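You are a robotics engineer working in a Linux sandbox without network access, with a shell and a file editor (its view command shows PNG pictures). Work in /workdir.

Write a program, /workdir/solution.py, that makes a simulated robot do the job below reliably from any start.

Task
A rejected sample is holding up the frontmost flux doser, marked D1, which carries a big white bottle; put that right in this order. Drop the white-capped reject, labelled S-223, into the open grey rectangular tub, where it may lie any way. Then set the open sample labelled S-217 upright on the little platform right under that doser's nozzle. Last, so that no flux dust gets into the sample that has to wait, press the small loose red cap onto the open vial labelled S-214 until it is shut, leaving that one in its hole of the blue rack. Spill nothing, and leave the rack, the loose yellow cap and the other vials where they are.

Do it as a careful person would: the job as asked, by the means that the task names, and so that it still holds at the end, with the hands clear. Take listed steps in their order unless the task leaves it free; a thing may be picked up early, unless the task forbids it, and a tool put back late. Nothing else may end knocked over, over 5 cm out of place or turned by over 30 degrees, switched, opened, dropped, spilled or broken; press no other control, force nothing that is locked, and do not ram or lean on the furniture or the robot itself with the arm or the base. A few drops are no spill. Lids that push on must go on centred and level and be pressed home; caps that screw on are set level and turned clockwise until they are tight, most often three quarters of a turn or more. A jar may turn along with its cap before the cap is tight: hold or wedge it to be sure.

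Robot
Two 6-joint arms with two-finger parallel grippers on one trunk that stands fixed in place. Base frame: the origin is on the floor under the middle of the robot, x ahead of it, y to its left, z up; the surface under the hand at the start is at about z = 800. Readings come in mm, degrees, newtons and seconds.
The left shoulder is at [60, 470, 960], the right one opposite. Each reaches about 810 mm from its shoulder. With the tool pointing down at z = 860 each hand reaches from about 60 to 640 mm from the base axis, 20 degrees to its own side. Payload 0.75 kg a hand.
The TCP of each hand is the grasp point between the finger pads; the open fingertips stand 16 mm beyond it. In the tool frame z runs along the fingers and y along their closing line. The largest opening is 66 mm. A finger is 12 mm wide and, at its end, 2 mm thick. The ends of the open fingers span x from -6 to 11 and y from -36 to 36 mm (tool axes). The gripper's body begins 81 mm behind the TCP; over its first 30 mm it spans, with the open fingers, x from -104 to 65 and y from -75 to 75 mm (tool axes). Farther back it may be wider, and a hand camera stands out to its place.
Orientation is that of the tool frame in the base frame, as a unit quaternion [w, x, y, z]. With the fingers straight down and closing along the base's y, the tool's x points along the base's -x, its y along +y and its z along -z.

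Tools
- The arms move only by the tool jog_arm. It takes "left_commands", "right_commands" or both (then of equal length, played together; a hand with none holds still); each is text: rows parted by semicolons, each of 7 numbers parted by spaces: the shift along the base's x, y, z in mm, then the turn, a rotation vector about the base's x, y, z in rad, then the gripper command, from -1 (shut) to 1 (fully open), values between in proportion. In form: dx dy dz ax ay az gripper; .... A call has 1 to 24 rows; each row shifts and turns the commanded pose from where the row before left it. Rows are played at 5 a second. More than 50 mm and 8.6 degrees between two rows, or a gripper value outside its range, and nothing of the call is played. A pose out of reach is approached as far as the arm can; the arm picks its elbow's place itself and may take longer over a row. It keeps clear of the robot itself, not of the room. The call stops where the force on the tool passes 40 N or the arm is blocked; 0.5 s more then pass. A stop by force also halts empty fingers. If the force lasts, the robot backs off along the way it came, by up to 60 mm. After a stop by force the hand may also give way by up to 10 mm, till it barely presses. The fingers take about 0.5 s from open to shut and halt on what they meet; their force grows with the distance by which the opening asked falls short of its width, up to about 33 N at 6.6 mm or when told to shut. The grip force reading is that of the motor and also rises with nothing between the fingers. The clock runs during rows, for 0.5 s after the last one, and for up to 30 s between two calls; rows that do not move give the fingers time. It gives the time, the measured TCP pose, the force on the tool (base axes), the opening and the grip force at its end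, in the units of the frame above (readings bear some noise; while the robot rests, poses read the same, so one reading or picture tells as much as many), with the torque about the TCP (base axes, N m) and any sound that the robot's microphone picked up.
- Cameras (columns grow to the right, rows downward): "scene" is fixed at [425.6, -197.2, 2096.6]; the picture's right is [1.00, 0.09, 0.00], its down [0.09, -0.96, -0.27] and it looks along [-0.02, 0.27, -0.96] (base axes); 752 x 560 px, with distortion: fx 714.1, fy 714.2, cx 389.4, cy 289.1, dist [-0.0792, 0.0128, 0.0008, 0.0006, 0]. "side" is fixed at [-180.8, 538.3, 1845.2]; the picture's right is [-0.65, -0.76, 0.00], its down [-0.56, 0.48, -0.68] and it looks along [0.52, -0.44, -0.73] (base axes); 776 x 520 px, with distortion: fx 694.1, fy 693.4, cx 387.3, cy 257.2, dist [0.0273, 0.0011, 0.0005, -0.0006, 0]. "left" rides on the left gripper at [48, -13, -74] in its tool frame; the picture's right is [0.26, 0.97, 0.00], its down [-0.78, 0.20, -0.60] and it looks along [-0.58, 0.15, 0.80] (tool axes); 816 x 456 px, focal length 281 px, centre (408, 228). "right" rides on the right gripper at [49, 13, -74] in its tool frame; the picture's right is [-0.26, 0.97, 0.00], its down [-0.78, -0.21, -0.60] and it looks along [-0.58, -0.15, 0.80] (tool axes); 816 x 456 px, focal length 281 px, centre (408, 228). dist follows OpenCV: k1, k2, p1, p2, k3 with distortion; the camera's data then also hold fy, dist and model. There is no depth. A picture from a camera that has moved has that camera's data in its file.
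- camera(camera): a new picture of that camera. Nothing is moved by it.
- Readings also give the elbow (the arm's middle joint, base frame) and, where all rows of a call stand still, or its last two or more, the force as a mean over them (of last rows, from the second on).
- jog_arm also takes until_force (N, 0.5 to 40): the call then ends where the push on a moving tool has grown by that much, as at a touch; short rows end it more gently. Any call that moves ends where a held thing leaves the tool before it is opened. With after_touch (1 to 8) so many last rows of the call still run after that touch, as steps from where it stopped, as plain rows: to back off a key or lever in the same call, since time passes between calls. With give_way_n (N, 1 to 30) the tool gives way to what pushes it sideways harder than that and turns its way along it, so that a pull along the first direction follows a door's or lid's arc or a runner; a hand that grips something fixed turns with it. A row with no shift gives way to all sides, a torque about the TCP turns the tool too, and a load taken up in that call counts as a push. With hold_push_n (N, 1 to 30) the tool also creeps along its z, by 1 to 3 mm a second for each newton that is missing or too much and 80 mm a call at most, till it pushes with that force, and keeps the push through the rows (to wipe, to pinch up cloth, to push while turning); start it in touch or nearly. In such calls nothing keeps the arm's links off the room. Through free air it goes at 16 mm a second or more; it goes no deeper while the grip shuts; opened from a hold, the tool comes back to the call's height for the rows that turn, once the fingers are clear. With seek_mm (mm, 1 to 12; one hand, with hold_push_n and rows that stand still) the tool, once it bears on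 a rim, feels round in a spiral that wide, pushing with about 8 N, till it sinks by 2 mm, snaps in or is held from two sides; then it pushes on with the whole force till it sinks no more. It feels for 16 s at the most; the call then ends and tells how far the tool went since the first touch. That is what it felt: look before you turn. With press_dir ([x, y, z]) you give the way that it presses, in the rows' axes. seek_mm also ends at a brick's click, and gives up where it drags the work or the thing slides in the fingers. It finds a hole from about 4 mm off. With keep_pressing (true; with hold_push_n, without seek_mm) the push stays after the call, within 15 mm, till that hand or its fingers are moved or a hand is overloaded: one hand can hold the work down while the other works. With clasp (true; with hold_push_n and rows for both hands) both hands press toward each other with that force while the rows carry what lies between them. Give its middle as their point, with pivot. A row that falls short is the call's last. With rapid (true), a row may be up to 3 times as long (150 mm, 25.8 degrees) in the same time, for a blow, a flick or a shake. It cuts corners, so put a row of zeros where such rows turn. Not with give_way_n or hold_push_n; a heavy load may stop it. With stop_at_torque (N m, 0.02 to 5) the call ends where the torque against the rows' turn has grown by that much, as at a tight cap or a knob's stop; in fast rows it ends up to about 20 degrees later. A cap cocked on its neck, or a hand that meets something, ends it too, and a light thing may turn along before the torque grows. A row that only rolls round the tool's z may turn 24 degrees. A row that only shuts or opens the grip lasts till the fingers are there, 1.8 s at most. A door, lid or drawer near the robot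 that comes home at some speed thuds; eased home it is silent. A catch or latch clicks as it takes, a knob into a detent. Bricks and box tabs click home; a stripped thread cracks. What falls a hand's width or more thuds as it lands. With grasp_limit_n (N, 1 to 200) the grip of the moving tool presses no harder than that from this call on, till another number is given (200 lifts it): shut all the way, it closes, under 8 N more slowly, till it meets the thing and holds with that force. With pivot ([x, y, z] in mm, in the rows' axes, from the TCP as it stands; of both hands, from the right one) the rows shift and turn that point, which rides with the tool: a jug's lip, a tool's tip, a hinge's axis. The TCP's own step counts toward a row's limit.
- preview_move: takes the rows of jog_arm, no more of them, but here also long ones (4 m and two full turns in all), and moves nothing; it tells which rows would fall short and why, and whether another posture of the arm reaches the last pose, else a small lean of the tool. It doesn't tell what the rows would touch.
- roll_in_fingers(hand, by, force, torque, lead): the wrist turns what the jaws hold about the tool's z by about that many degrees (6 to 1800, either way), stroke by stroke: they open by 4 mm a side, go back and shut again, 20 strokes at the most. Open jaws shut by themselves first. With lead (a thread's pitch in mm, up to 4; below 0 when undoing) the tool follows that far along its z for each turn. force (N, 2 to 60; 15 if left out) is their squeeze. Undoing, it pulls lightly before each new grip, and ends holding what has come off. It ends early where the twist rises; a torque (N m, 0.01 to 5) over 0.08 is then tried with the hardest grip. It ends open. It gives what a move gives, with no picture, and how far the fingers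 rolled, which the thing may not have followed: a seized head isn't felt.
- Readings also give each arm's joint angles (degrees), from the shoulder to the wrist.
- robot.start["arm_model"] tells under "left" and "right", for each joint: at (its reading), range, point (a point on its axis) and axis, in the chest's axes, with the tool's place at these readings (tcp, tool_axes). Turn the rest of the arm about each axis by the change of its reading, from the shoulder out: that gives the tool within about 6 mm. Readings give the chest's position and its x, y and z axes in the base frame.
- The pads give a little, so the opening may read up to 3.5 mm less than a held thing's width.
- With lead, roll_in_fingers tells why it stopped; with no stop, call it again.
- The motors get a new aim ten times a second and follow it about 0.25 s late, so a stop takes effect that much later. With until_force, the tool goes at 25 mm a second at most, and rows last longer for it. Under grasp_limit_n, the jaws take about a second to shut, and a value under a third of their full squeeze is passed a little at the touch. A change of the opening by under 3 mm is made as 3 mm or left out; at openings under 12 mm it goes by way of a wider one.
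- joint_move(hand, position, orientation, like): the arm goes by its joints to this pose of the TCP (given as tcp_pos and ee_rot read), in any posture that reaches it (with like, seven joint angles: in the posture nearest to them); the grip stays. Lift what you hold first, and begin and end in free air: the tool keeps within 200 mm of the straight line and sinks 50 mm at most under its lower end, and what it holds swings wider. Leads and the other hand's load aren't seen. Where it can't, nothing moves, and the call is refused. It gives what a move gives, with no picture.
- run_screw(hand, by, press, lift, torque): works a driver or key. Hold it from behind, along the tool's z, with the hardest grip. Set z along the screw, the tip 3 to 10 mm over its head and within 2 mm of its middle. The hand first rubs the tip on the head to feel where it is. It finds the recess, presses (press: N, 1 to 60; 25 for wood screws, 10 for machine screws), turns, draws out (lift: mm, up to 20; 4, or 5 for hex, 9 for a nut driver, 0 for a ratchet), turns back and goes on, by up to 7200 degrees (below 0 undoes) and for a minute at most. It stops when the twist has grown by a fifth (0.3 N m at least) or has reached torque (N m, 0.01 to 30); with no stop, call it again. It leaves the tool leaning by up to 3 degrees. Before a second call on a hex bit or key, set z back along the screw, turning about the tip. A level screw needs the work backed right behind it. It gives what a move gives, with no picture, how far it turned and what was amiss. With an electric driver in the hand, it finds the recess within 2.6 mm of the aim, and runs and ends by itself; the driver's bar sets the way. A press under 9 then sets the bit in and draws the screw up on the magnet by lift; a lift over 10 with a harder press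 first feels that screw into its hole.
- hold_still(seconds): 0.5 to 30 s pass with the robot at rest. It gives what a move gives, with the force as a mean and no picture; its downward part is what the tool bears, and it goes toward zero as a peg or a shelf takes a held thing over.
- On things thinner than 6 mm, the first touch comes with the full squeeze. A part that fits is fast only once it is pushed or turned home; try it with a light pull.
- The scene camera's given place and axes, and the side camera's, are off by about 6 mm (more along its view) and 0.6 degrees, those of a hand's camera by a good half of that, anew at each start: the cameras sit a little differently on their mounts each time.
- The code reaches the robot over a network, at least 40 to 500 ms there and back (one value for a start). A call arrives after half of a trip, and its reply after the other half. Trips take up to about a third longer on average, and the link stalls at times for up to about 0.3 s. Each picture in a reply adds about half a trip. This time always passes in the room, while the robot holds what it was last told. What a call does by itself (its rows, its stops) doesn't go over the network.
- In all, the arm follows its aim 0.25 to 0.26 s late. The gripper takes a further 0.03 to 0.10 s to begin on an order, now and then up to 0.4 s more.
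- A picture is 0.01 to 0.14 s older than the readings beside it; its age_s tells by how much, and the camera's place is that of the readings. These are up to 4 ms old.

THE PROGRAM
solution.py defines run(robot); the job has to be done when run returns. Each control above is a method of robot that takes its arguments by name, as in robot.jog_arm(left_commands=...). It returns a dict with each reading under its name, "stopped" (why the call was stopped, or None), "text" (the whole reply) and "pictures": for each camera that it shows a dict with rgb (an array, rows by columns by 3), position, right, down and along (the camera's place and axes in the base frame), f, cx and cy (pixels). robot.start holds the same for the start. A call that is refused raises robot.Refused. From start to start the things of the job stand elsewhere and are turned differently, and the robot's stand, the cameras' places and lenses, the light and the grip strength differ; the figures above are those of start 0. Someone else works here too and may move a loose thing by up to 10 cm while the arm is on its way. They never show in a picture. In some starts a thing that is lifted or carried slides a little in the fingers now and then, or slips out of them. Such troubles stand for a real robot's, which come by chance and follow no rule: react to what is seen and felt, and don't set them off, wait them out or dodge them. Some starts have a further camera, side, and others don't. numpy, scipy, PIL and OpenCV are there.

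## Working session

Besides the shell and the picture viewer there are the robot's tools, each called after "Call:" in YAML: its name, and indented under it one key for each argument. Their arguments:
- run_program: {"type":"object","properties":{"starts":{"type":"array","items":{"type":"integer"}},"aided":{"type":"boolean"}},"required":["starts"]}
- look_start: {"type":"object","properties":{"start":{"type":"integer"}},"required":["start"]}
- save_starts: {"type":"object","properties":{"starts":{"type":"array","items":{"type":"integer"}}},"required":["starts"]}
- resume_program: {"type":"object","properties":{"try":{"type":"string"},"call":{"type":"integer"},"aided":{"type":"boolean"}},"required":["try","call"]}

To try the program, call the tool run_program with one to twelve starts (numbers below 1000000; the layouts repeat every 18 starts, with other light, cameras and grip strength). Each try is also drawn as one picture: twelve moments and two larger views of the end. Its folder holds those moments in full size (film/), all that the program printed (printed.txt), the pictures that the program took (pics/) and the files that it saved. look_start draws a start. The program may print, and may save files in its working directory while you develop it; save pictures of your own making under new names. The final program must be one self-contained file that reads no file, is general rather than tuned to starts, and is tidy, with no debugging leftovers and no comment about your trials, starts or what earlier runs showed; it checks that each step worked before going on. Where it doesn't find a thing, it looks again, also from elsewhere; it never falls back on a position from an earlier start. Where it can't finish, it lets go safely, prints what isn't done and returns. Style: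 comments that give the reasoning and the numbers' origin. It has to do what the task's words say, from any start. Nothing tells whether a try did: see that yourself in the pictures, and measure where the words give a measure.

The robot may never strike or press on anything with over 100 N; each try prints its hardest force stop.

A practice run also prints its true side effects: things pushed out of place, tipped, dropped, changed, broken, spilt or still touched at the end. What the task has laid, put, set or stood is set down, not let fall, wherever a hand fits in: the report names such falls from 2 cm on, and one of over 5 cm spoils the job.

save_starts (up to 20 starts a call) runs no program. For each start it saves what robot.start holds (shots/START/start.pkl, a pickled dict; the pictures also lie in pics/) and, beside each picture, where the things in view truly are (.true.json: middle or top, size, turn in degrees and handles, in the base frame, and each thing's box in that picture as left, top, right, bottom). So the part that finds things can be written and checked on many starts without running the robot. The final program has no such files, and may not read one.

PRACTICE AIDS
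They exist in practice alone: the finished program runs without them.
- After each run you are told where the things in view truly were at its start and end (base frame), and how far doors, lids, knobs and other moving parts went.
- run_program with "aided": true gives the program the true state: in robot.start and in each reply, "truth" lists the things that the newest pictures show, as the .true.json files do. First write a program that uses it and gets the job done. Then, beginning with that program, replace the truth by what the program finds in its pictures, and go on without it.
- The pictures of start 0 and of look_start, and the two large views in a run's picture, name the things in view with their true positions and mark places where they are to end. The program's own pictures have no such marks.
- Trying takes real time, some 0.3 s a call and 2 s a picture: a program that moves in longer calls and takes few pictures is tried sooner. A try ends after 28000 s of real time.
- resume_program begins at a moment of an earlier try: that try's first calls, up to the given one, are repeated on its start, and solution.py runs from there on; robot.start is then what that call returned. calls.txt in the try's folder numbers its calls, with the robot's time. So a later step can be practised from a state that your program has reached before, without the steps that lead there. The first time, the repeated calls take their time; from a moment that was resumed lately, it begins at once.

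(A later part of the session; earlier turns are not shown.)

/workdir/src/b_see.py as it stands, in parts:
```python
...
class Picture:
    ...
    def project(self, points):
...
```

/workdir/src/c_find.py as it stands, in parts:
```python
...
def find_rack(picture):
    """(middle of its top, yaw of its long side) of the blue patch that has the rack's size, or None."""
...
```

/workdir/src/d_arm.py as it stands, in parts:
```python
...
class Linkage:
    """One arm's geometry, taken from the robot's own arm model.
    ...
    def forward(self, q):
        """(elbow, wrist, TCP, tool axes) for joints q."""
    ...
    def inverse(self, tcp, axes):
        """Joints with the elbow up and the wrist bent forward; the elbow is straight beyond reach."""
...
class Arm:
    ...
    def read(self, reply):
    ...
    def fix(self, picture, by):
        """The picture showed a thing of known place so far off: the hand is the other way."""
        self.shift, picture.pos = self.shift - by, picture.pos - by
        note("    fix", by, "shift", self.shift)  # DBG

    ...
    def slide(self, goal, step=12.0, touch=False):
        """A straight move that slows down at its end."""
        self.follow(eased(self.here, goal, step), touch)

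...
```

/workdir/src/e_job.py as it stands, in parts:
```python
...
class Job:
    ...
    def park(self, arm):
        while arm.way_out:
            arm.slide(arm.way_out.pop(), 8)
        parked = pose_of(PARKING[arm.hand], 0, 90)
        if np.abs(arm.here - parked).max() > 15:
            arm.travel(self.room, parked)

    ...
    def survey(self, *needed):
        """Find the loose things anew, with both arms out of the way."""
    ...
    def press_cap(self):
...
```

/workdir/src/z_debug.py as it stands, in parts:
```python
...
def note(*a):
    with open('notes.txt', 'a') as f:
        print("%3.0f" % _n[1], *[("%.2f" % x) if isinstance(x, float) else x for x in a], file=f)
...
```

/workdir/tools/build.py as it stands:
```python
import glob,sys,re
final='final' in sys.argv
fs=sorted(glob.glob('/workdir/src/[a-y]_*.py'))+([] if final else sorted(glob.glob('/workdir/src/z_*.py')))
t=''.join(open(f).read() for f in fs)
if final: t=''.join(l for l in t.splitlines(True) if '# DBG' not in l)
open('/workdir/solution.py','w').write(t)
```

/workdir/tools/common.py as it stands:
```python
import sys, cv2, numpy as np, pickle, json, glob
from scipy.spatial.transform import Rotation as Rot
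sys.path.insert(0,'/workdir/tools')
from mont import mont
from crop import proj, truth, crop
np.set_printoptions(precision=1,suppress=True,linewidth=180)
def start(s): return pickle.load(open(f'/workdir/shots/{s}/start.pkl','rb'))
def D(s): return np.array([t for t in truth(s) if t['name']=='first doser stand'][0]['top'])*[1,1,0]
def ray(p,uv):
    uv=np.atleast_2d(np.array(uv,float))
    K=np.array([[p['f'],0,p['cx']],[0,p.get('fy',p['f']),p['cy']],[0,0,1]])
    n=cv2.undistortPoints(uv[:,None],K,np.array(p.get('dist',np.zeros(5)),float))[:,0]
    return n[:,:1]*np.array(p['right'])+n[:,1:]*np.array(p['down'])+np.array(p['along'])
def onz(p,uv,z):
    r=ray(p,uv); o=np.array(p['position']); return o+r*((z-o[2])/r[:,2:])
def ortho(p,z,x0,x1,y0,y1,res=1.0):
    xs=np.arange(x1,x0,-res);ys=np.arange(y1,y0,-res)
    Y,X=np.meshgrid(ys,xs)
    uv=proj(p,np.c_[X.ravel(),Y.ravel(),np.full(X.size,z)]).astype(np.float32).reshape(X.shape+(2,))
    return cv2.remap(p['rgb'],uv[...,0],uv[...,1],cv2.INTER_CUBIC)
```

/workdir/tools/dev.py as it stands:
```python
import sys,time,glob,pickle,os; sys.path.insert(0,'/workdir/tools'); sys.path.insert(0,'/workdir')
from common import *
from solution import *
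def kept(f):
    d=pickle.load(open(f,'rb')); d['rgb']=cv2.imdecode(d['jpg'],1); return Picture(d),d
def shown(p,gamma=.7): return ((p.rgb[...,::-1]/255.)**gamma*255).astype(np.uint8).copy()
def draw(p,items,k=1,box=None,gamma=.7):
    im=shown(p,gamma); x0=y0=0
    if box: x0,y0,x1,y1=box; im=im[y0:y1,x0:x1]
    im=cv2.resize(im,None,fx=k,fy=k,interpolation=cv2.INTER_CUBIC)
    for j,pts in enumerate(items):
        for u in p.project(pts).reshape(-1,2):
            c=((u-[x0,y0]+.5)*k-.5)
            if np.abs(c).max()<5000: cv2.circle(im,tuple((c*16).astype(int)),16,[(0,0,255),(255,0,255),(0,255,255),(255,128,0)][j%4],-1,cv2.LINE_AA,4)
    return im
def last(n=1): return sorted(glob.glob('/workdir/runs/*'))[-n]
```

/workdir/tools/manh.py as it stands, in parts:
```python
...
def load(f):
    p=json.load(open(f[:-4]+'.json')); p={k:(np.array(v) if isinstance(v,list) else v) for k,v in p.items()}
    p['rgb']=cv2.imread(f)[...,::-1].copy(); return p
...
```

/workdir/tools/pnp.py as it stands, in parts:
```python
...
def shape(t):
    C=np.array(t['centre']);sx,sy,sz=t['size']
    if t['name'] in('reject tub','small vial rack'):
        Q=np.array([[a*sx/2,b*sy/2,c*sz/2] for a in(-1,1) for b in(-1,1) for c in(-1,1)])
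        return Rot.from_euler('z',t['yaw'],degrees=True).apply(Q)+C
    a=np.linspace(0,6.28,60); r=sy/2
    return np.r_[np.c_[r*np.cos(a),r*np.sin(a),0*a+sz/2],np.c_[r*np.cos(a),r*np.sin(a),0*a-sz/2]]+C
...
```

```bash
cd /workdir; echo == 22669;  awk '/rack plan/{n++} n>=2' runs/019_start22669/notes.txt | grep -v -E "turn|picture|fing|fix |trim|   press" | cut -c1-170 | head -30; echo; awk '/cap gauge/{n++} n>=1' runs/019_start27338/notes.txt | grep -E "trim" | cut -c1-100 | head -20; python3 - <<'E'
exec(open('/workdir/tools/dev.py').read())
ims=[]
for s in (27338,22669):
    fs=sorted(glob.glob('runs/019_start%d/k*press_cap.pkl'%s))
    ims.append(np.hstack([shown(kept(f)[0])[:,200:620] for f in fs[:2]]))
cv2.imwrite('view/a.png',np.hstack(ims))
E
```

```text
== 22669
243 rack plan 55.39 [ 461.8 -279.4  877.4   44.8   65. ]
250     follow right [ 461.8 -279.4  967.4   44.8   65. ] err [-8.2 -5.6 -3.7] F [-13.5  -6.2  -1.1] gap 56.30
250   sight the rack 0.96 [-8.8  0.5  0.6]
250 cap plan 28.84 [ 352.6 -169.5  818.4   90.    65. ]
257     follow right [ 352.6 -169.5  886.4   90.    65. ] err [-0.3 -0.9  2.9] F [ 2.6 -0.3  5.2] gap 56.30
257   sight the red cap 1.00 [ 0.2 -2.6  0.4]
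260     follow right [ 352.6 -169.5  838.4   90.    65. ] err [-0.8  3.   3.1] F [ 1.5 -0.2  7.3] gap 56.30
260   sight the red cap 1.00 [-0.5  0.5 -0.7]
263     follow right [ 352.6 -169.5  823.4   90.    65. ] err [-1.6  1.8  2.4] F [3.5 1.1 6.5] gap 56.30
280     follow right [ 352.6 -169.5  814.4   90.    65. ] err [-2.1 -0.   5. ] F [ 1.  -3.2 13.8] gap 56.50
281   sight the red cap 0.99 [-0.2  1.   0.2]
281   cap in hand [ 0.6 -0.  12.5] F [ -1.4   1.  -10.6]
286     follow right [ 352.6 -169.5  838.4   90.    65. ] err [-1.9 -0.6  1.3] F [ -1.3  -2.  -10.3] gap 35.40
286 rack plan 55.42 [ 461.7 -279.4  877.4   44.8   64.7]
290     follow right [ 460.3 -280.8  930.3   44.8   64.7] err [-1.2  3.6 -0.2] F [-14.6  -5.1  -2.8] gap 35.40
290   sight S-214 0.94 [0.4 1.  1.4]
293     follow right [ 460.3 -280.8  910.3   44.8   64.7] err [-0.8  4.1  2.1] F [1.8 1.  7.4] gap 35.40
293   sight S-214 0.84 [-0.   0.1 -0.4]
293   cap gauge 0.91 [ 0.3 -0.4  1.4] [ 0.1 -0.1 -0. ] ('vial cap', [462.0, -268.0, 898.0], 1)
296     follow right [ 459.9 -280.7  890.1   44.8   64.7] err [-1.8  1.2  1.1] F [3.1 2.  7.2] gap 35.40
325  settled ('vial cap', [463.0, -272.0, 879.0], 1) ('sample vial', [463.0, -272.0, 835.0], 0)
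328     follow right [ 459.9 -280.7  882.1   44.8   64.7] err [-0.2  2.7  5.9] F [ 3.1 -1.4  7.1] gap 35.40
328  down ('vial cap', [462.0, -270.0, 873.0], 0) ('sample vial', [463.0, -272.0, 835.0], 0)
333     follow right [ 459.9 -280.7  911.1   44.8   64.7] err [0.7 2.4 4.8] F [ -0.1  -0.1 -11.3] gap 44.40
333   cap lies 0.57 [  6.3   4.8 -32.7] ('vial cap', [463.0, -356.0, 865.0], 0)
339     follow right [ 470.4 -272.2  859.9   44.8   64.7] err [ 2.9  4.5 20.7] F [-8.9 -5.  21.5] gap 0.00
374     follow right [ 470.4 -272.2  851.9   44.8   64.7] err [ 3.1  4.2 16. ] F [-3.  -2.7 18.9] gap 0.00
386     follow right [ 464.1 -277.   912.6   44.8   64.7] err [0.2 3.4 2.3] F [ -1.5   1.5 -11.3] gap 0.00
392   cap lies 0.53 [ 15.   17.1 -31.4] ('vial cap', [464.0, -346.0, 865.0], 0)
398   truth moved small vial rack [488.0, -326.0, 821.0] [491.0, -318.0, 821.0] 0

226       trim 3 err [-1.3 -2.  -0.3]
230       trim 3 err [-0.7  0.1  1.8]
233       trim 3 err [-0.7 -0.2  2.1]
238       trim 3 err [0.7 0.2 3.1]
242       trim 3 err [0.5 0.5 3.2]
246       trim 3 err [-0.1  0.2  2.6]
249       trim 3 err [ 1.2 -0.3  3.4]
253       trim 3 err [0.8 0.1 3.4]
273       trim 3 err [3.2 0.9 6. ]
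277       trim 3 err [ 1.5 -0.5  6.7]
281       trim 3 err [2.  1.4 6.4]
285       trim 3 err [ 1.9 -0.9  7.6]
289       trim 3 err [ 2.  -1.4  7.9]
293       trim 3 err [ 1.7 -0.1  8. ]
298       trim 3 err [1. 1. 8.]
302       trim 3 err [0.8 0.1 8.2]
```

View /workdir/view/a.png

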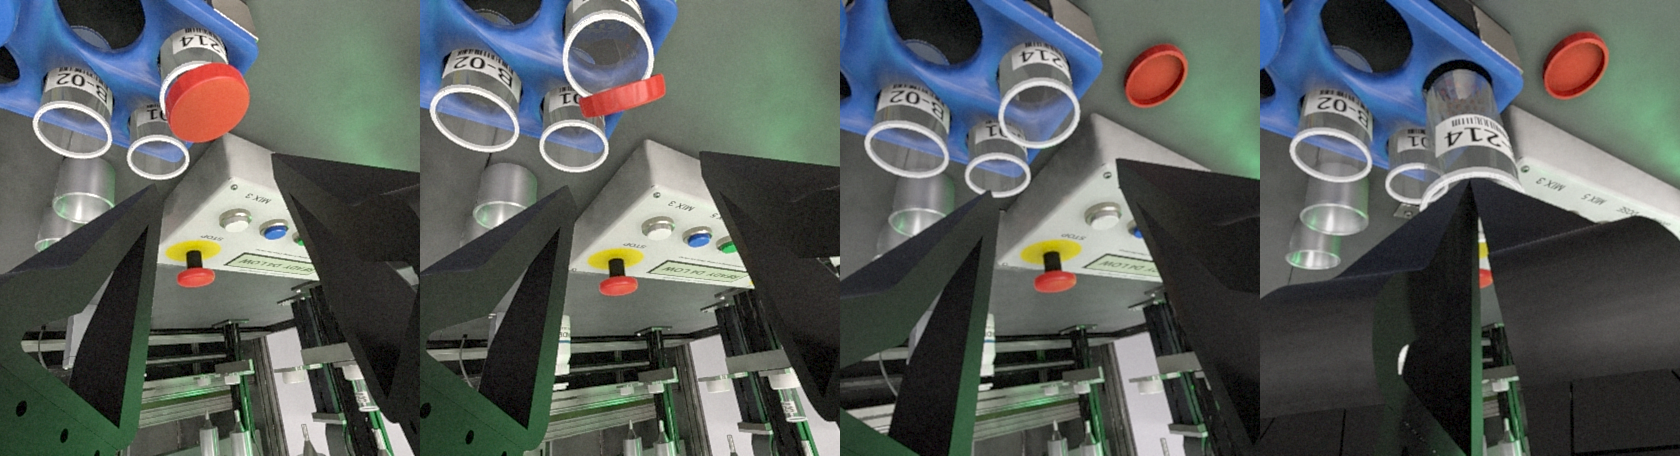

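```bash
cd /workdir; for s in 22669 27338; do grep -E "follow right|trim|stopped" runs/019_start$s/notes.txt | awk '/follow right/{n++} n>=1' | awk '{ if ($2=="trim") {if (r) printf "  t%s%s%s%s", $5,$6,$7,$8} else {r=1; printf "\n%s", $0} }' | sed 's/follow right//; s/gap.*00//' | cut -c1-230 | head -12; done; sed -n 1,3p runs/019_start22669/calls.txt | cut -c1-300; grep -n -i "reach\|limit\|slow" runs/019_start22669/calls.txt | head -5
```

```text
  8      [ 230. -520. 1150.    0.   90.] err [-2.5 -2.6  7.6] F [ -6.8   4.9 -12.4] gap 66.10
180      [ 461.7 -279.5  967.4   44.8   65. ] err [-7.6 -3.9 -0.7] F [-13.2  -4.4  -1.3] gap 66.10
187      [ 347.5 -174.1  886.4    0.    65. ] err [-4.2 -2.   1.3] F [ -6.4 -14.    0.2] 
190      [ 347.5 -174.1  838.4    0.    65. ] err [-9.2  6.3  0.1] F [0.  4.  6.6] 
193      [ 347.5 -174.1  823.4    0.    65. ] err [-3.4  2.3  2. ] F [-6.6 -5.9  5.4]   t[-1.50.23.5]  t[-1.60.3.4]  t[0.3-1.63.1]  t[-1.50.23.6]  t[-1.3-1.3.6]  t[-0.4-0.93.8]  t[-0.9-0.93.5]  t[0.0.14.2]
227      [ 347.5 -174.1  814.4    0.    65. ] err [-1.2 -1.7  4.7] F [-0.8  0.2  9.7] 
238      [ 347.5 -174.1  886.4    0.    65. ] err [ 1.6  2.5 12.7] F [ -0.4  -0.9 -10.4] gap 56.30
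243      [ 230. -520. 1150.    0.   90.] err [ 1.5 -3.3 10.3] F [ -6.8   4.3 -13.9] gap 56.30
250      [ 461.8 -279.4  967.4   44.8   65. ] err [-8.2 -5.6 -3.7] F [-13.5  -6.2  -1.1] gap 56.30
257      [ 352.6 -169.5  886.4   90.    65. ] err [-0.3 -0.9  2.9] F [ 2.6 -0.3  5.2] gap 56.30
260      [ 352.6 -169.5  838.4   90.    65. ] err [-0.8  3.   3.1] F [ 1.5 -0.2  7.3] gap 56.30

  8      [ 230. -520. 1150.    0.   90.] err [-3.5 -2.7  6.3] F [ -6.4   4.  -12.4] gap 65.90
176      [ 422.3 -269.7  967.4   45.1   65. ] err [-6.8 -4.7  0.1] F [-11.8  -5.7  -0.8] gap 65.90
184      [ 343.6 -168.4  886.4   90.    65. ] err [-4.  -2.3 -1.4] F [-10.8  -9.1  -0.5] gap 56.20
187      [ 343.6 -168.4  838.4   90.    65. ] err [-5.9  2.4  0.5] F [1.5 1.4 6.5] gap 56.20
191      [ 343.6 -168.4  823.4   90.    65. ] err [-3.   0.9  0.4] F [1.7 1.5 5.6] gap 56.20  t[0.6-1.2-0.1]  t[-0.6-0.4-0.6]
201      [ 343.6 -168.4  814.4   90.    65. ] err [-1.  -0.9  4.3] F [ 3.3 -2.8 20.3] gap 56.60
210      [ 343.6 -168.4  838.4   90.    65. ] err [1.2 1.  6.7] F [ -0.3  -0.8 -10.8] gap 35.50
214      [ 421.5 -270.5  932.2   45.1   64.8] err [0.9 1.7 1.7] F [-13.3  -4.9  -2.2] gap 35.50
218      [ 421.5 -270.5  912.2   45.1   64.8] err [-1.3  0.2 -0.5] F [2.3 1.2 6.2] gap 35.50
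221      [ 421.6 -269.9  892.2   45.1   64.8] err [-1.7  1.8  0.6] F [ 0.1 -0.5  7.5] gap 35.50  t[-1.3-2.-0.3]  t[-0.70.11.8]  t[-0.7-0.22.1]  t[0.70.23.1]  t[0.50.53.2]  t[-0.10.22.6]  t[1.2-0.33.4]  t[0.80.13.4]
256      [ 421.6 -269.9  884.2   45.1   64.8] err [0.2 2.3 3. ] F [2.3 0.5 8. ] gap 35.50
1 2.8 s jog_arm
2 8.3 s jog_arm
3 8.5 s camera
```

```bash
cd /workdir; python3 - <<'E'
exec(open('/workdir/tools/dev.py').read())
for s in range(18):
    st=start(s); print(s,st['left_tcp_pos'],st['left_ee_rot'],st['right_tcp_pos'],st['right_ee_rot'])
E
for r in runs/019*; do echo $r $(grep "follow right" $r/notes.txt | head -2 | sed 's/.*err//; s/F.*//'); done
```

```text
0 [230.2, 672.1, 1209.1] [-0.002, -0.002, 1.0, -0.001] [300.6, -470.2, 1159.0] [-0.003, -0.001, 1.0, -0.001]
1 [206.2, 700.0, 1203.5] [-0.007, 0.001, 1.0, -0.009] [300.6, -470.2, 1158.7] [-0.003, 0.002, 1.0, -0.001]
2 [179.7, 712.3, 1202.9] [-0.006, 0.0, 1.0, -0.012] [300.7, -470.2, 1158.9] [-0.002, -0.001, 1.0, 0.0]
3 [300.2, 470.0, 1157.7] [-0.004, -0.001, 1.0, 0.001] [300.5, -470.6, 1158.4] [-0.003, -0.001, 1.0, -0.001]
4 [300.1, 470.2, 1158.0] [-0.003, 0.001, 1.0, -0.001] [300.1, -469.7, 1158.0] [-0.004, 0.001, 1.0, 0.001]
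5 [240.8, 673.0, 1202.3] [-0.008, -0.001, 1.0, -0.008] [301.1, -470.3, 1158.9] [-0.003, 0.002, 1.0, -0.001]
6 [300.4, 470.2, 1158.5] [-0.003, 0.001, 1.0, -0.001] [300.3, -470.3, 1158.3] [-0.003, 0.002, 1.0, -0.002]
7 [300.3, 470.5, 1158.2] [-0.003, 0.0, 1.0, 0.0] [300.1, -470.0, 1158.2] [-0.003, 0.001, 1.0, 0.0]
8 [242.4, 661.0, 1207.6] [-0.003, -0.001, 1.0, -0.002] [300.6, -470.3, 1158.3] [-0.004, 0.001, 1.0, -0.001]
9 [301.0, 469.9, 1158.0] [-0.003, -0.001, 1.0, 0.001] [300.5, -470.4, 1158.7] [-0.002, -0.001, 1.0, -0.001]
10 [300.3, 469.7, 1158.4] [-0.003, 0.0, 1.0, 0.001] [300.5, -470.3, 1158.5] [-0.003, 0.0, 1.0, 0.0]
11 [224.8, 677.2, 1206.7] [-0.003, -0.001, 1.0, -0.003] [300.3, -470.1, 1159.2] [-0.003, 0.001, 1.0, 0.0]
12 [300.2, 469.9, 1158.6] [-0.003, -0.001, 1.0, 0.002] [300.8, -470.5, 1158.6] [-0.002, 0.002, 1.0, 0.0]
13 [300.8, 469.8, 1158.0] [-0.003, 0.0, 1.0, 0.001] [299.4, -190.2, 1209.1] [-0.003, 0.0, 1.0, -0.004]
14 [300.5, 469.8, 1158.0] [-0.004, -0.001, 1.0, 0.001] [301.3, -187.3, 1209.4] [-0.003, -0.001, 1.0, -0.003]
15 [300.1, 470.1, 1158.1] [-0.003, -0.001, 1.0, 0.0] [300.4, -470.1, 1158.3] [-0.004, -0.001, 1.0, -0.001]
16 [300.4, 470.4, 1158.5] [-0.003, 0.0, 1.0, 0.0] [300.5, -470.1, 1158.6] [-0.003, 0.002, 1.0, 0.0]
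17 [300.7, 470.0, 1158.0] [-0.003, 0.0, 1.0, 0.001] [249.7, -148.0, 1208.9] [-0.002, 0.0, 1.0, -0.004]
runs/019_start18000 [ 0.6 -0.1 3.9] [-0.6 0.7 -0.1]
runs/019_start18667 [1.4 0.1 3.7] [-1.9 -0.3 -3.4]
runs/019_start19334 [ 0. -0.4 4.2] [-2.2 -0.1 -0. ]
runs/019_start20001 [-1.8 -4.1 6.1] [-1.4 -3. 1.3]
runs/019_start20668 [0.6 0.7 4.4]
runs/019_start21335 [-0.1 0.1 3.9] [-2.1 -0.5 0.7]
runs/019_start22002 [ 2.3 -0.7 3.1] [-1.5 -1. 1.1]
runs/019_start22669 [-2.5 -2.6 7.6] [-7.6 -3.9 -0.7]
runs/019_start23336 [-0.4 -0.2 4.9]
runs/019_start26004 [ 0.8 -0.5 3.5]
runs/019_start27338 [-3.5 -2.7 6.3] [-6.8 -4.7 0.1]
runs/019_start28005 [ 0. -0.4 3. ] [-0.5 -0.3 -0.6]
```

```bash
cd /workdir; cat > src/z_probe.py <<'E'

def run(robot):
    job = Job(robot)
    import os
    for arm in (job.left, job.right):
        st = robot.start
        before = arm.read_tcp.copy()
        r = robot.joint_move(hand=arm.hand, position=list(st[arm.hand + "_tcp_pos"]), orientation=list(st[arm.hand + "_ee_rot"]), like=list(st[arm.hand + "_joint angles"]))
        note(r["text"][:300].replace("\n", " | "))
        arm.read(r)
        note("after null move", arm.read_tcp - before)
        job.park(arm)
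        s = 1 if arm.hand == "left" else -1
        for p in ((330, s * 300, 1000, 0, 80), (330, s * 300, 950, 0, 80), (330, s * 300, 1000, 0, 80), (250, s * 500, 1100, 0, 90)):
            arm.slide(np.array(p, float), 30)
        note("learnt", np.degrees(arm.learnt).round(2).tolist())
E
python3 tools/build.py
```

```text
(no output)
```

Call:
run_program:
  starts: [27338,18667]
  aided: true

```text
start 27338: the program ran to its end; ended at 36 s after 12 calls; force stops 0; side effects: none; picture: runs/020_start27338/film.png
truly, at the start (base frame, mm): rejected sample vial middle [706.0, 220.0, 1026.0], turned -90.0 degrees; reject tub middle [274.0, -103.0, 856.0], turned -4.0 degrees; sample vial middle [372.0, 17.0, 831.0], turned -88.0 degrees; first doser stand top [706.0, 220.0, 995.0], turned -90.0 degrees; sample vial middle [431.0, -272.0, 835.0], turned -90.0 degrees; front mixer cup middle [482.0, 333.0, 1206.0], turned to 0.0 degrees (shut 0.0, open 360.0); front mixer clamp middle [471.0, 334.0, 1268.0], turned to 0.0 degrees (shut 0.0, open 155.0); vial cap middle [431.0, -356.0, 865.0], turned -90.0 degrees; vial cap middle [350.0, -170.0, 804.0], turned -90.0 degrees; rear mixer button middle [529.0, -174.0, 856.0], slid to -0.0 (shut 0.0, open 4.0); blank vial middle [473.0, -272.0, 835.0], turned -90.0 degrees; front mixer button middle [529.0, -126.0, 856.0], slid to -0.0 (shut 0.0, open 4.0); dosed sample vial middle [431.0, -356.0, 835.0], turned -90.0 degrees; blank vial middle [473.0, -314.0, 835.0], turned -90.0 degrees; dose button middle [529.0, -78.0, 856.0], slid to -0.0 (shut 0.0, open 4.0); small vial rack middle [452.0, -335.0, 821.0], turned -90.0 degrees
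truly, at the end (base frame, mm): rejected sample vial middle [706.0, 220.0, 1026.0], turned -90.0 degrees; reject tub middle [274.0, -103.0, 856.0], turned -4.0 degrees; sample vial middle [372.0, 17.0, 831.0], turned -88.0 degrees; first doser stand top [706.0, 220.0, 995.0], turned -90.0 degrees; sample vial middle [431.0, -272.0, 835.0], turned -90.0 degrees; front mixer cup middle [482.0, 333.0, 1206.0], turned to 0.0 degrees (shut 0.0, open 360.0); jar lid middle [445.0, -490.0, 859.0], turned -90.0 degrees; jar lid middle [445.0, -575.0, 859.0], turned -90.0 degrees; front mixer clamp middle [471.0, 334.0, 1268.0], turned to 0.0 degrees (shut 0.0, open 155.0); vial cap middle [350.0, -400.0, 804.0], turned -90.0 degrees; vial cap middle [431.0, -356.0, 865.0], turned -90.0 degrees; iron ore jar middle [445.0, -490.0, 831.0], turned -90.0 degrees; limestone jar middle [445.0, -575.0, 831.0], turned -90.0 degrees; dosed sample vial middle [431.0, -356.0, 835.0], turned -90.0 degrees; small vial rack middle [452.0, -335.0, 821.0], turned -90.0 degrees; blank vial middle [473.0, -314.0, 835.0], turned -90.0 degrees
truly, parts that move: front mixer cup turns from 0 (shut) to 360 (open) degrees: 0 at the start, 0 to 0 on the way, 0 at the end; front mixer clamp turns from 0 (shut) to 155 (open) degrees: 0 at the start, 0 to 0 on the way, 0 at the end; rear mixer button slides from 0 (shut) to 4 (open) mm: -0 at the start, -0 to -0 on the way, -0 at the end; front mixer button slides from 0 (shut) to 4 (open) mm: -0 at the start, -0 to -0 on the way, -0 at the end; dose button slides from 0 (shut) to 4 (open) mm: -0 at the start, -0 to -0 on the way, -0 at the end; reset switch turns from 0 (shut) to 60 (open) degrees: 60 at the start, 60 to 60 on the way, 60 at the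 end; extraction switch turns from 0 (shut) to 60 (open) degrees: 60 at the start, 60 to 60 on the way, 60 at the end; doser dial turns from 0 (shut) to 135 (open) degrees: 0 at the start, 0 to 0 on the way, 0 at the end

start 18667: the program ran to its end; ended at 29 s after 12 calls; force stops 0; side effects: none; picture: runs/020_start18667/film.png
truly, at the start (base frame, mm): rejected sample vial middle [706.0, 420.0, 1026.0], turned -90.0 degrees; reject tub middle [363.0, 189.0, 856.0], turned -55.0 degrees; sample vial middle [464.0, 293.0, 831.0], turned 20.0 degrees; first doser stand top [706.0, 420.0, 995.0], turned -90.0 degrees; sample vial middle [562.0, -72.0, 835.0], turned -90.0 degrees; front clamp shoe middle [471.0, 553.0, 1273.0], slid to -0.0 (shut 0.0, open 4.0); front mixer clamp middle [471.0, 534.0, 1268.0], turned to 0.0 degrees (shut 0.0, open 155.0); front mixer cup middle [481.0, 533.0, 1206.0], turned to 0.0 degrees (shut 0.0, open 360.0); jar lid middle [576.0, -375.0, 859.0], turned -90.0 degrees; limestone jar middle [576.0, -375.0, 831.0], turned -90.0 degrees; jar lid middle [576.0, -290.0, 859.0], turned -90.0 degrees; vial cap middle [350.0, -200.0, 804.0], turned -90.0 degrees
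truly, at the end (base frame, mm): rejected sample vial middle [706.0, 420.0, 1026.0], turned -90.0 degrees; reject tub middle [363.0, 189.0, 856.0], turned -55.0 degrees; sample vial middle [464.0, 293.0, 831.0], turned 20.0 degrees; first doser stand top [706.0, 420.0, 995.0], turned -90.0 degrees; sample vial middle [562.0, -72.0, 835.0], turned -90.0 degrees; front mixer cup middle [481.0, 533.0, 1206.0], turned to 0.0 degrees (shut 0.0, open 360.0); front mixer clamp middle [471.0, 534.0, 1268.0], turned to 0.0 degrees (shut 0.0, open 155.0); front clamp shoe middle [471.0, 553.0, 1273.0], slid to -0.0 (shut 0.0, open 4.0); reset switch middle [521.0, 378.0, 860.0], turned to 60.0 degrees (shut 0.0, open 60.0); extraction switch middle [529.0, 310.0, 860.0], turned to 60.0 degrees (shut 0.0, open 60.0); jar lid middle [576.0, -375.0, 859.0], turned -90.0 degrees; vial cap middle [350.0, -200.0, 804.0], turned -90.0 degrees; limestone jar middle [576.0, -375.0, 831.0], turned -90.0 degrees; sponge middle [591.0, -550.0, 816.0]; doser dial middle [529.0, 242.0, 860.0], turned to 0.0 degrees (shut 0.0, open 135.0)
truly, parts that move: front clamp shoe slides from 0 (shut) to 4 (open) mm: -0 at the start, -0 to -0 on the way, -0 at the end; front mixer clamp turns from 0 (shut) to 155 (open) degrees: 0 at the start, 0 to 0 on the way, 0 at the end; front mixer cup turns from 0 (shut) to 360 (open) degrees: 0 at the start, 0 to 0 on the way, 0 at the end; reset switch turns from 0 (shut) to 60 (open) degrees: 60 at the start, 60 to 60 on the way, 60 at the end; extraction switch turns from 0 (shut) to 60 (open) degrees: 60 at the start, 60 to 60 on the way, 60 at the end; doser dial turns from 0 (shut) to 135 (open) degrees: 0 at the start, 0 to 0 on the way, 0 at the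 end; grams dial turns from 0 (shut) to 100 (open) degrees: 0 at the start, 0 to 0 on the way, 0 at the end; dose button slides from 0 (shut) to 4 (open) mm: -0 at the start, -0 to -0 on the way, -0 at the end
```

```bash
cd /workdir; for r in runs/020*; do grep -v fingers $r/notes.txt | cut -c1-330; done
```

```text
  0 time_s: 1.1 | left_tcp_pos: [202.8, 694.4, 1210.3] | left_ee_rot: [0.002, 0.0, 1.0, 0.001] | left_wrist_force: [-1.0, -1.0, 2.8] | left_wrist_torque: [0.09, -0.06, 0.03] | left_finger_gap: 65.9 | left_gripper_force: 0.0 | left_joint angles: [-57.6, -10.8, 0.0, 72.1, 0.1, 118.5, -57.6] | left_elbow: [60.9, 471.9, 12
  0 after null move [ 0.   0.3 -0.4]
  4     follow left [ 230.  520. 1150.    0.   90.] err [0.4 1.1 0.3] F [8.  3.6 9.3] gap 65.90
  8     follow left [ 330.  300. 1000.    0.   80.] err [-1.2  0.6 -1. ] F [-9.4  7.4 -2.7] gap 65.90
 10     follow left [330. 300. 950.   0.  80.] err [-0.9 -0.3  0.7] F [ 1.  -1.6  8.8] gap 65.90
 12     follow left [ 330.  300. 1000.    0.   80.] err [-0.4  1.1 -0.7] F [ 0.9 -1.1 -9. ] gap 65.90
 15     follow left [ 250.  500. 1100.    0.   90.] err [ 0.1  0.4 -1. ] F [ 2.9 -1.7 -8.5] gap 65.90
 15 learnt [[-0.09, 0.05, -0.32, -0.05, 0.13, -0.38], [-0.03, 0.19, -0.1, 0.11, 0.11, 0.05]]
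 15 time_s: 15.7 | left_tcp_pos: [250.1, 500.5, 1099.3] | left_ee_rot: [0.0, -0.001, 1.0, 0.001] | left_wrist_force: [3.3, -1.2, -7.3] | left_wrist_torque: [-0.02, -0.41, 0.04] | left_finger_gap: 65.9 | left_gripper_force: 0.1 | left_joint angles: [-9.0, -30.8, 0.0, 111.1, -0.1, 99.8, -9.0] | left_elbow: [-41.1, 454.1,
 15 after null move [-0.2 -0.1  0. ]
 18     follow right [ 230. -520. 1150.    0.   90.] err [2.2 0.8 0.5] F [10.5 -0.8  9. ] gap 65.90
 22     follow right [ 330. -300. 1000.    0.   80.] err [-0.8 -1.6  0.4] F [-10.9  -7.6  -4. ] gap 65.90
 24     follow right [ 330. -300.  950.    0.   80.] err [0.6 2.3 1.2] F [1.9 2.4 7.7] gap 65.90
 26     follow right [ 330. -300. 1000.    0.   80.] err [ 0.2 -1.2 -1.6] F [  1.7   1.3 -10.1] gap 65.90
 29     follow right [ 250. -500. 1100.    0.   90.] err [-0.7 -0.1 -0.9] F [  2.1   1.1 -10. ] gap 65.90
 29 learnt [[-0.27, -0.11, -0.34, 0.05, -0.07, -0.3], [-0.04, 0.11, 0.29, 0.01, 0.24, -0.07]]
  0 time_s: 1.4 | left_tcp_pos: [300.6, 470.1, 1157.9] | left_ee_rot: [-0.003, -0.001, 1.0, 0.001] | left_wrist_force: [-0.6, 0.1, 4.3] | left_wrist_torque: [-0.01, 0.03, 0.01] | left_finger_gap: 65.9 | left_gripper_force: 0.1 | left_joint angles: [0.1, -19.2, 0.0, 90.8, -0.1, 108.9, 0.1] | left_elbow: [17.1, 470.2, 12
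  0 after null move [-0.1  0.1  0. ]
  4     follow left [ 230.  520. 1150.    0.   90.] err [0.6 0.2 0.2] F [9.9 0.4 8.5] gap 65.90
  8     follow left [ 330.  300. 1000.    0.   80.] err [-1.4  1.6 -0.4] F [-9.3  7.  -2.6] gap 65.90
 11     follow left [330. 300. 950.   0.  80.] err [ 0.1 -0.1 -0.2] F [ 0.6 -0.2  6. ] gap 65.90
 13     follow left [ 330.  300. 1000.    0.   80.] err [ 0.1  0.3 -0.3] F [ 0.4 -0.9 -9.5] gap 65.90
 17     follow left [ 250.  500. 1100.    0.   90.] err [-0.6 -0.3  1.4] F [ 0.1 -1.7 -8.5] gap 65.90
 17 learnt [[-0.08, 0.11, -0.25, 0.14, -0.11, -0.16], [0.03, 0.1, 0.16, -0.07, 0.07, 0.02]]
 17 time_s: 17.9 | left_tcp_pos: [249.5, 499.8, 1101.8] | left_ee_rot: [0.002, 0.001, 1.0, 0.002] | left_wrist_force: [-0.1, -0.8, -7.6] | left_wrist_torque: [-0.05, -0.43, -0.02] | left_finger_gap: 65.9 | left_gripper_force: 0.0 | left_joint angles: [-8.8, -31.1, 0.0, 110.8, -0.2, 100.2, -9.0] | left_elbow: [-42.7, 45
 17 after null move [ 0.6  0.4 -1.2]
 23     follow right [ 230. -520. 1150.    0.   90.] err [-0.9  0.2  0.7] F [ -7.6   3.1 -12.8] gap 65.90
 28     follow right [ 330. -300. 1000.    0.   80.] err [-1.  -0.7 -1.1] F [-9.4 -7.5 -2.9] gap 65.90
 30     follow right [ 330. -300.  950.    0.   80.] err [0.4 0.8 0.7] F [ 2.  -0.1  6.9] gap 65.90
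 33     follow right [ 330. -300. 1000.    0.   80.] err [ 0.2  0.  -1.2] F [ 0.6  1.3 -9.9] gap 65.90
 36     follow right [ 250. -500. 1100.    0.   90.] err [ 1.1  0.  -0.5] F [ 2.4  0.5 -8.5] gap 65.90
 36 learnt [[-0.09, -0.2, -0.16, 0.02, -0.11, -0.35], [-0.01, 0.09, 0.15, -0.04, 0.13, -0.1]]
```

```bash
cd /workdir; rm src/z_probe.py; python3 tools/build.py; cat > tools/getfix.py <<'E'
exec(open('/workdir/tools/dev.py').read())
import re
out={}
for r in sorted(sum([glob.glob('runs/'+p+'*') for p in sys.argv[1:]],[])):
    s=int(r.split('start')[1]); st=start(s%18)
    L=open(r+'/notes.txt').read().splitlines(); rows=[]
    for i,l in enumerate(L):
        m=re.search(r'picture (\d+) (\w+)',l)
        if not m or m.group(2)=='survey': continue
        d=pickle.load(open(glob.glob(r+'/k%03d_*'%int(m.group(1)))[0],'rb'))
        if 'tcp' not in d: continue
        link=Linkage(st,d['hand'])
        ra=d['turn'].T@d['axes']; rt=d['tcp']-d['shift']-(d['axes']-ra)[:,2]*link.hand
        by=None; name=''
        if 'sight' in L[i+1]:
            name=re.search(r'sight (.*?) \d\.\d\d',L[i+1]).group(1); sh=float(re.search(r' (\d\.\d\d) ',L[i+1]).group(1))
            by=np.array(re.search(r'\[(.*?)\]',L[i+1]).group(1).split(),float)
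            if 'fix' not in L[i+2] and sh<0.9: by=None
        rows.append(dict(hand=d['hand'],q=link.inverse(rt,ra),rt=rt,ra=ra,axes=None if 'None' in L[i-1] else d['axes'],tcp=None if by is None else d['tcp']-by,by=by,name=name,tag=m.group(2),gap=d['gap']))
    out[r]=(s,rows)
pickle.dump(out,open('/tmp/fix.pkl','wb'))
print(len(out))
E
python3 tools/getfix.py 016 018 019; python3 - <<'E'
exec(open('/workdir/tools/dev.py').read())
F=pickle.load(open('/tmp/fix.pkl','rb'))
from scipy.optimize import least_squares
for r,(s,rows) in list(F.items()):
    link=Linkage(start(s%18),'left'); R=[x for x in rows if x['hand']=='left']
    def res(p,full=False):
        a=[];b=[]
        for x in R:
            _,_,t,ax=link.forward(x['q']+np.radians(p[:6]))
            if x['axes'] is not None: a.append(np.degrees(Rotation.from_matrix(x['axes']@ax.T).as_rotvec()))
            if x['tcp'] is not None: b.append(x['tcp']-t-p[6:9])
        a=np.array(a);b=np.array(b)
        if full: return a,b
        return np.r_[a.ravel()/0.5,b.ravel()/3,p[:6]/3,p[6:9]/6]
    p=least_squares(res,np.zeros(9)).x; a,b=res(p,True)
    print(s,p,'rot rms',np.sqrt((a**2).mean(0)),'pos rms',np.sqrt((b**2).mean(0)),'max %.0f'%np.abs(b).max())
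E
```

```text
23
60 [ 0.5  0.4 -0.5 -2.4  0.3 -1.9  0.9 15.3 -4. ] rot rms [0.1 0.3 0.1] pos rms [2.9 3.3 1.2] max 8
61 [ 0.1  0.8 -0.9 -1.5  1.   0.6 -4.8  3.7  1.2] rot rms [0.2 0.2 0.2] pos rms [2.9 3.4 2.2] max 7
62 [-0.7  0.4 -1.   2.5 -0.8  0.9  5.9  5.2  3.1] rot rms [0.1 0.1 0.2] pos rms [3.4 0.8 1.8] max 9
73 [ 0.1 -0.5  0.4 -3.5  0.1  0.5 -4.  15.8 -0.9] rot rms [0.2 0.1 0.2] pos rms [2.5 2.6 1.2] max 5
74 [-1.3  0.6 -0.9  0.8 -0.6 -1.6 -2.6  7.5  0.5] rot rms [0.1 0.1 0.2] pos rms [2.3 0.8 0.8] max 5
75 [-0.8  0.4 -0.2  2.3 -0.9 -0.4 -1.1  5.5  1. ] rot rms [0.1 0.1 0.1] pos rms [2.1 1.3 0.8] max 4
76 [ 0.8  0.9 -1.2 -2.8  0.1  0.2 -2.9 -2.   3.2] rot rms [0.1 0.1 0.1] pos rms [1.8 1.2 0.8] max 3
77 [  0.9   0.5  -0.8  -3.   -2.4  -3.6 -13.2  -5.8   1.7] rot rms [0.1 0.1 0.2] pos rms [1.4 1.6 1. ] max 3
78 [  1.    0.4  -0.6  -2.5   0.5  -1.8 -12.7   2.    0.6] rot rms [0.2 0.1 0.2] pos rms [2.7 1.  0.5] max 5
80 [-0.6  1.  -1.1  2.  -0.9  0.9 10.5 -1.8  3. ] rot rms [0.1 0.1 0.2] pos rms [2.7 1.1 1. ] max 5
82 [-0.6  0.2 -0.4  1.1  0.5 -0.  -3.  -2.9  0.3] rot rms [0.1 0.1 0.1] pos rms [2.1 1.4 0.6] max 4
18000 [ 0.4 -0.1  0.  -0.7  0.5  0.7 -5.7 -6.7  0.1] rot rms [0.1 0.1 0.1] pos rms [0.6 0.6 0.6] max 2
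18667 [ 1.2  0.2 -0.5 -3.4  0.4  0.4 11.2  0.2 -0.2] rot rms [0.2 0.1 0.1] pos rms [1.8 1.  1.1] max 4
19334 [-0.5  1.2 -1.7  0.8 -0.4 -1.7 13.3  4.1  2. ] rot rms [0.1 0.2 1. ] pos rms [1.4 0.5 1. ] max 4
20001 [-1.3  0.4 -0.2  2.4 -0.8 -0.9 13.3  2.2  1.4] rot rms [0.1 0.2 0.1] pos rms [1.7 0.9 0.7] max 3
20668 [ 0.4 -0.3  0.  -2.9  0.3  0.3  4.6  3.9 -1.3] rot rms [0.2 0.2 0.2] pos rms [1.4 1.  0.6] max 2
21335 [ 0.5 -0.2 -0.1 -2.9 -2.1 -3.7 -7.9 -0.4 -1.4] rot rms [0.1 0.1 0.1] pos rms [2.4 1.6 1.1] max 5
22002 [ 0.   0.2 -0.5 -2.4  0.4 -1.7 -1.9  9.2 -0.1] rot rms [0.2 0.2 0.2] pos rms [1.7 0.9 0.5] max 3
22669 [ 0.1 -0.9  1.  -1.9  0.7  0.2 11.5  1.1 -0.6] rot rms [0.2 0.1 0.2] pos rms [2.9 0.7 1. ] max 5
23336 [-0.4  0.5 -0.6  1.8 -0.8  1.  -0.6 -2.5  1.7] rot rms [0.1 0.1 0.1] pos rms [0.9 1.  0.5] max 1
26004 [-0.2  0.   0.2 -0.6  4.   4.6 19.8  1.1  0.9] rot rms [0.2 0.1 0.2] pos rms [1.6 2.2 0.9] max 4
27338 [-0.6 -0.1 -0.   2.3  1.1  1.8 -2.9  2.  -0.9] rot rms [0.2 0.1 0.1] pos rms [1.5 0.4 0.7] max 2
28005 [ 0.   0.  -0.4 -0.9  0.2  1.3  7.5  6.3 -1. ] rot rms [0.2 0.7 0.2] pos rms [1.3 1.5 1.6] max 6
```

```bash
cd /workdir; cat > /tmp/ekf.py <<'E'
exec(open('/workdir/tools/dev.py').read())
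F=pickle.load(open('/tmp/fix.pkl','rb'))
def sim(ks,kt,so=(0.8,0.6,0.8,2.4,1.5,2.2),show=False,rn=0.15):
    res={}
    for r,(s,rows) in F.items():
        for hand in ('left','right'):
            link=Linkage(start0,hand); x=np.zeros(12); P=np.diag(np.r_[so,10,10,4,0.3,0.3,0.5]**2); last=None; lastname=None
            def pose(q,x):
                _,_,t,a=link.forward(q+np.radians(x[:6])); return t+x[6:9],Rotation.from_rotvec(np.radians(x[9:])).as_matrix()@a
            def H(q,x):
                t0,a0=pose(q,x); M=[]
                for d in np.eye(12)*1e-3:
                    t,a=pose(q,x+d); M.append(np.r_[t-t0,np.degrees(Rotation.from_matrix(a@a0.T).as_rotvec())]*1e3)
                return np.array(M).T
            for o in rows:
                if o['hand']!=hand: continue
                mv=0 if last is None else np.linalg.norm(np.degrees(o['q']-last)); last=o['q']
                mv=min(mv,60)
                P=P+np.diag(np.r_[np.zeros(6),np.array([1,1,0.6])*(0.5+ks*mv),np.ones(3)*(0.03+kt*mv)]**2)
                if o['axes'] is not None:
                    h=H(o['q'],x)[3:]; e=np.degrees(Rotation.from_matrix(o['axes']@pose(o['q'],x)[1].T).as_rotvec())
                    S=h@P@h.T+np.eye(3)*rn**2; m=np.sqrt(e@np.linalg.solve(S,e))
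                    res.setdefault('rot',[]).append(m)
                    if m>5:
                        if show: print(s,hand,o['tag'],'rot outlier',e,'%.1f'%m)
                    else:
                        K=P@h.T@np.linalg.inv(S); x=x+K@e; P=P-K@h@P
                if o['tcp'] is not None:
                    h=H(o['q'],x)[:3]; e=o['tcp']-pose(o['q'],x)[0]
                    S=h@P@h.T+np.eye(3)*0.2**2
                    key=(o['tag'],o['name'])
                    if key!=lastname: res.setdefault(key,[]).append((np.linalg.norm(e),np.linalg.norm(o['by']),np.sqrt(e@np.linalg.solve(S,e)),np.sqrt(np.linalg.eigvalsh(S).max())))
                    else: res.setdefault(('later',''),[]).append((np.linalg.norm(e),np.linalg.norm(o['by']),np.sqrt(e@np.linalg.solve(S,e)),np.sqrt(np.linalg.eigvalsh(S).max())))
                    lastname=key
                    K=P@h.T@np.linalg.inv(S); x=x+K@e; P=P-K@h@P
    print(ks,kt,'rot m',np.percentile(res.pop('rot'),[50,90,99]))
    for k,v in res.items():
        v=np.array(v); print('  ',k,len(v),'ekf mean/max %.1f %.1f  old %.1f %.1f  mahal %.1f %.1f  sigma %.1f'%(v[:,0].mean(),v[:,0].max(),v[:,1].mean(),v[:,1].max(),v[:,2].mean(),v[:,2].max(),v[:,3].mean()))
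start0=start(0)
sim(0.06,0.004,show=True); sim(0.03,0.002)
E
python3 /tmp/ekf.py
```

```text
73 right take_cap rot outlier [ 0.2 -0.2  1.7] 9.0
77 right take_cap rot outlier [-0.  -1.1  0. ] 5.4
82 right take_cap rot outlier [ 0.6 -0.6  1.7] 8.7
18000 right take_cap rot outlier [-0.1 -0.7  1. ] 6.0
19334 left take_sample rot outlier [-0.  -0.  -4.2] 21.1
22669 right attempt rot outlier [-0.1 -0.  -0.9] 5.2
22669 right press_cap rot outlier [0.  0.1 4.4] 24.8
28005 left drop_reject rot outlier [-1.   3.2 -1.2] 8.3
0.06 0.004 rot m [0.8 1.8 5.9]
   ('take_reject', 'D1') 23 ekf mean/max 11.3 22.1  old 13.0 22.2  mahal 1.1 2.3  sigma 11.8
   ('later', '') 247 ekf mean/max 1.5 8.7  old 2.4 31.8  mahal 1.2 7.6  sigma 1.6
   ('drop_reject', 'the tub') 23 ekf mean/max 5.4 10.3  old 7.5 11.9  mahal 1.5 2.9  sigma 5.4
   ('take_sample', 'S-217') 22 ekf mean/max 3.2 10.9  old 6.4 32.0  mahal 0.7 2.2  sigma 6.0
   ('seat_sample', 'D1') 31 ekf mean/max 5.3 13.2  old 7.2 15.9  mahal 1.4 3.4  sigma 3.7
   ('take_cap', 'the red cap') 23 ekf mean/max 4.0 13.3  old 6.2 23.5  mahal 0.9 1.8  sigma 5.0
   ('press_cap', 'S-214') 3 ekf mean/max 7.2 11.8  old 6.6 10.3  mahal 1.8 2.7  sigma 4.4
   ('fix_on_rack', 'the rack') 21 ekf mean/max 11.7 31.4  old 10.2 22.5  mahal 1.2 2.7  sigma 10.0
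   ('lay_cap_on', 'S-214') 18 ekf mean/max 2.3 4.4  old 4.7 9.1  mahal 0.7 1.3  sigma 4.0
   ('miss', 'D1') 10 ekf mean/max 0.4 0.8  old 0.7 1.9  mahal 0.5 1.1  sigma 1.0
0.03 0.002 rot m [0.9 2.1 6.1]
   ('take_reject', 'D1') 23 ekf mean/max 11.3 22.1  old 13.0 22.2  mahal 1.1 2.3  sigma 11.8
   ('later', '') 247 ekf mean/max 1.5 8.5  old 2.4 31.8  mahal 1.7 9.7  sigma 1.1
   ('drop_reject', 'the tub') 23 ekf mean/max 5.4 10.7  old 7.5 11.9  mahal 2.4 4.7  sigma 3.8
   ('take_sample', 'S-217') 22 ekf mean/max 3.4 11.0  old 6.4 32.0  mahal 1.3 3.7  sigma 3.5
   ('seat_sample', 'D1') 31 ekf mean/max 5.2 13.0  old 7.2 15.9  mahal 2.3 5.3  sigma 2.3
   ('take_cap', 'the red cap') 23 ekf mean/max 3.9 13.3  old 6.2 23.5  mahal 1.4 2.6  sigma 3.8
   ('press_cap', 'S-214') 3 ekf mean/max 7.2 12.0  old 6.6 10.3  mahal 3.0 4.4  sigma 2.8
   ('fix_on_rack', 'the rack') 21 ekf mean/max 11.7 31.4  old 10.2 22.5  mahal 1.3 2.7  sigma 9.8
   ('lay_cap_on', 'S-214') 18 ekf mean/max 1.9 3.1  old 4.7 9.1  mahal 1.0 1.9  sigma 2.4
   ('miss', 'D1') 10 ekf mean/max 0.4 0.8  old 0.7 1.9  mahal 0.6 1.3  sigma 0.8
```

```bash
cd /workdir; python3 - <<'E'
exec(open('/workdir/tools/dev.py').read())
ims=[]
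for s in (23336,20668):
    f=sorted(glob.glob('runs/019_start%d/k*survey.pkl'%s))[0]
    p,d=kept(f); u=p.project(np.array([492,-235 if s==23336 else -285,843.])).astype(int)
    box=(u[0]-70,u[1]-90,u[0]+70,min(u[1]+90,p.rgb.shape[0]))
    print(p.rgb.shape,box,find_rack(p))
    a=draw(p,[],3,box); m=cv2.resize(np.clip(p.layers['blue'][box[1]:box[3],box[0]:box[2]]*500,0,255).astype(np.uint8),None,fx=3,fy=3)
    m=cv2.cvtColor(m,cv2.COLOR_GRAY2BGR); m[...,2]=np.where(m[...,0]>110,255,0)
    ims+= [cv2.resize(x,(420,540)) for x in (a,m)]
cv2.imwrite('view/a.png',np.hstack(ims))
E
```

```text
(560, 752, 3) (np.int64(369), np.int64(437), np.int64(509), 560) None
(560, 752, 3) (np.int64(344), np.int64(437), np.int64(484), 560) None
```

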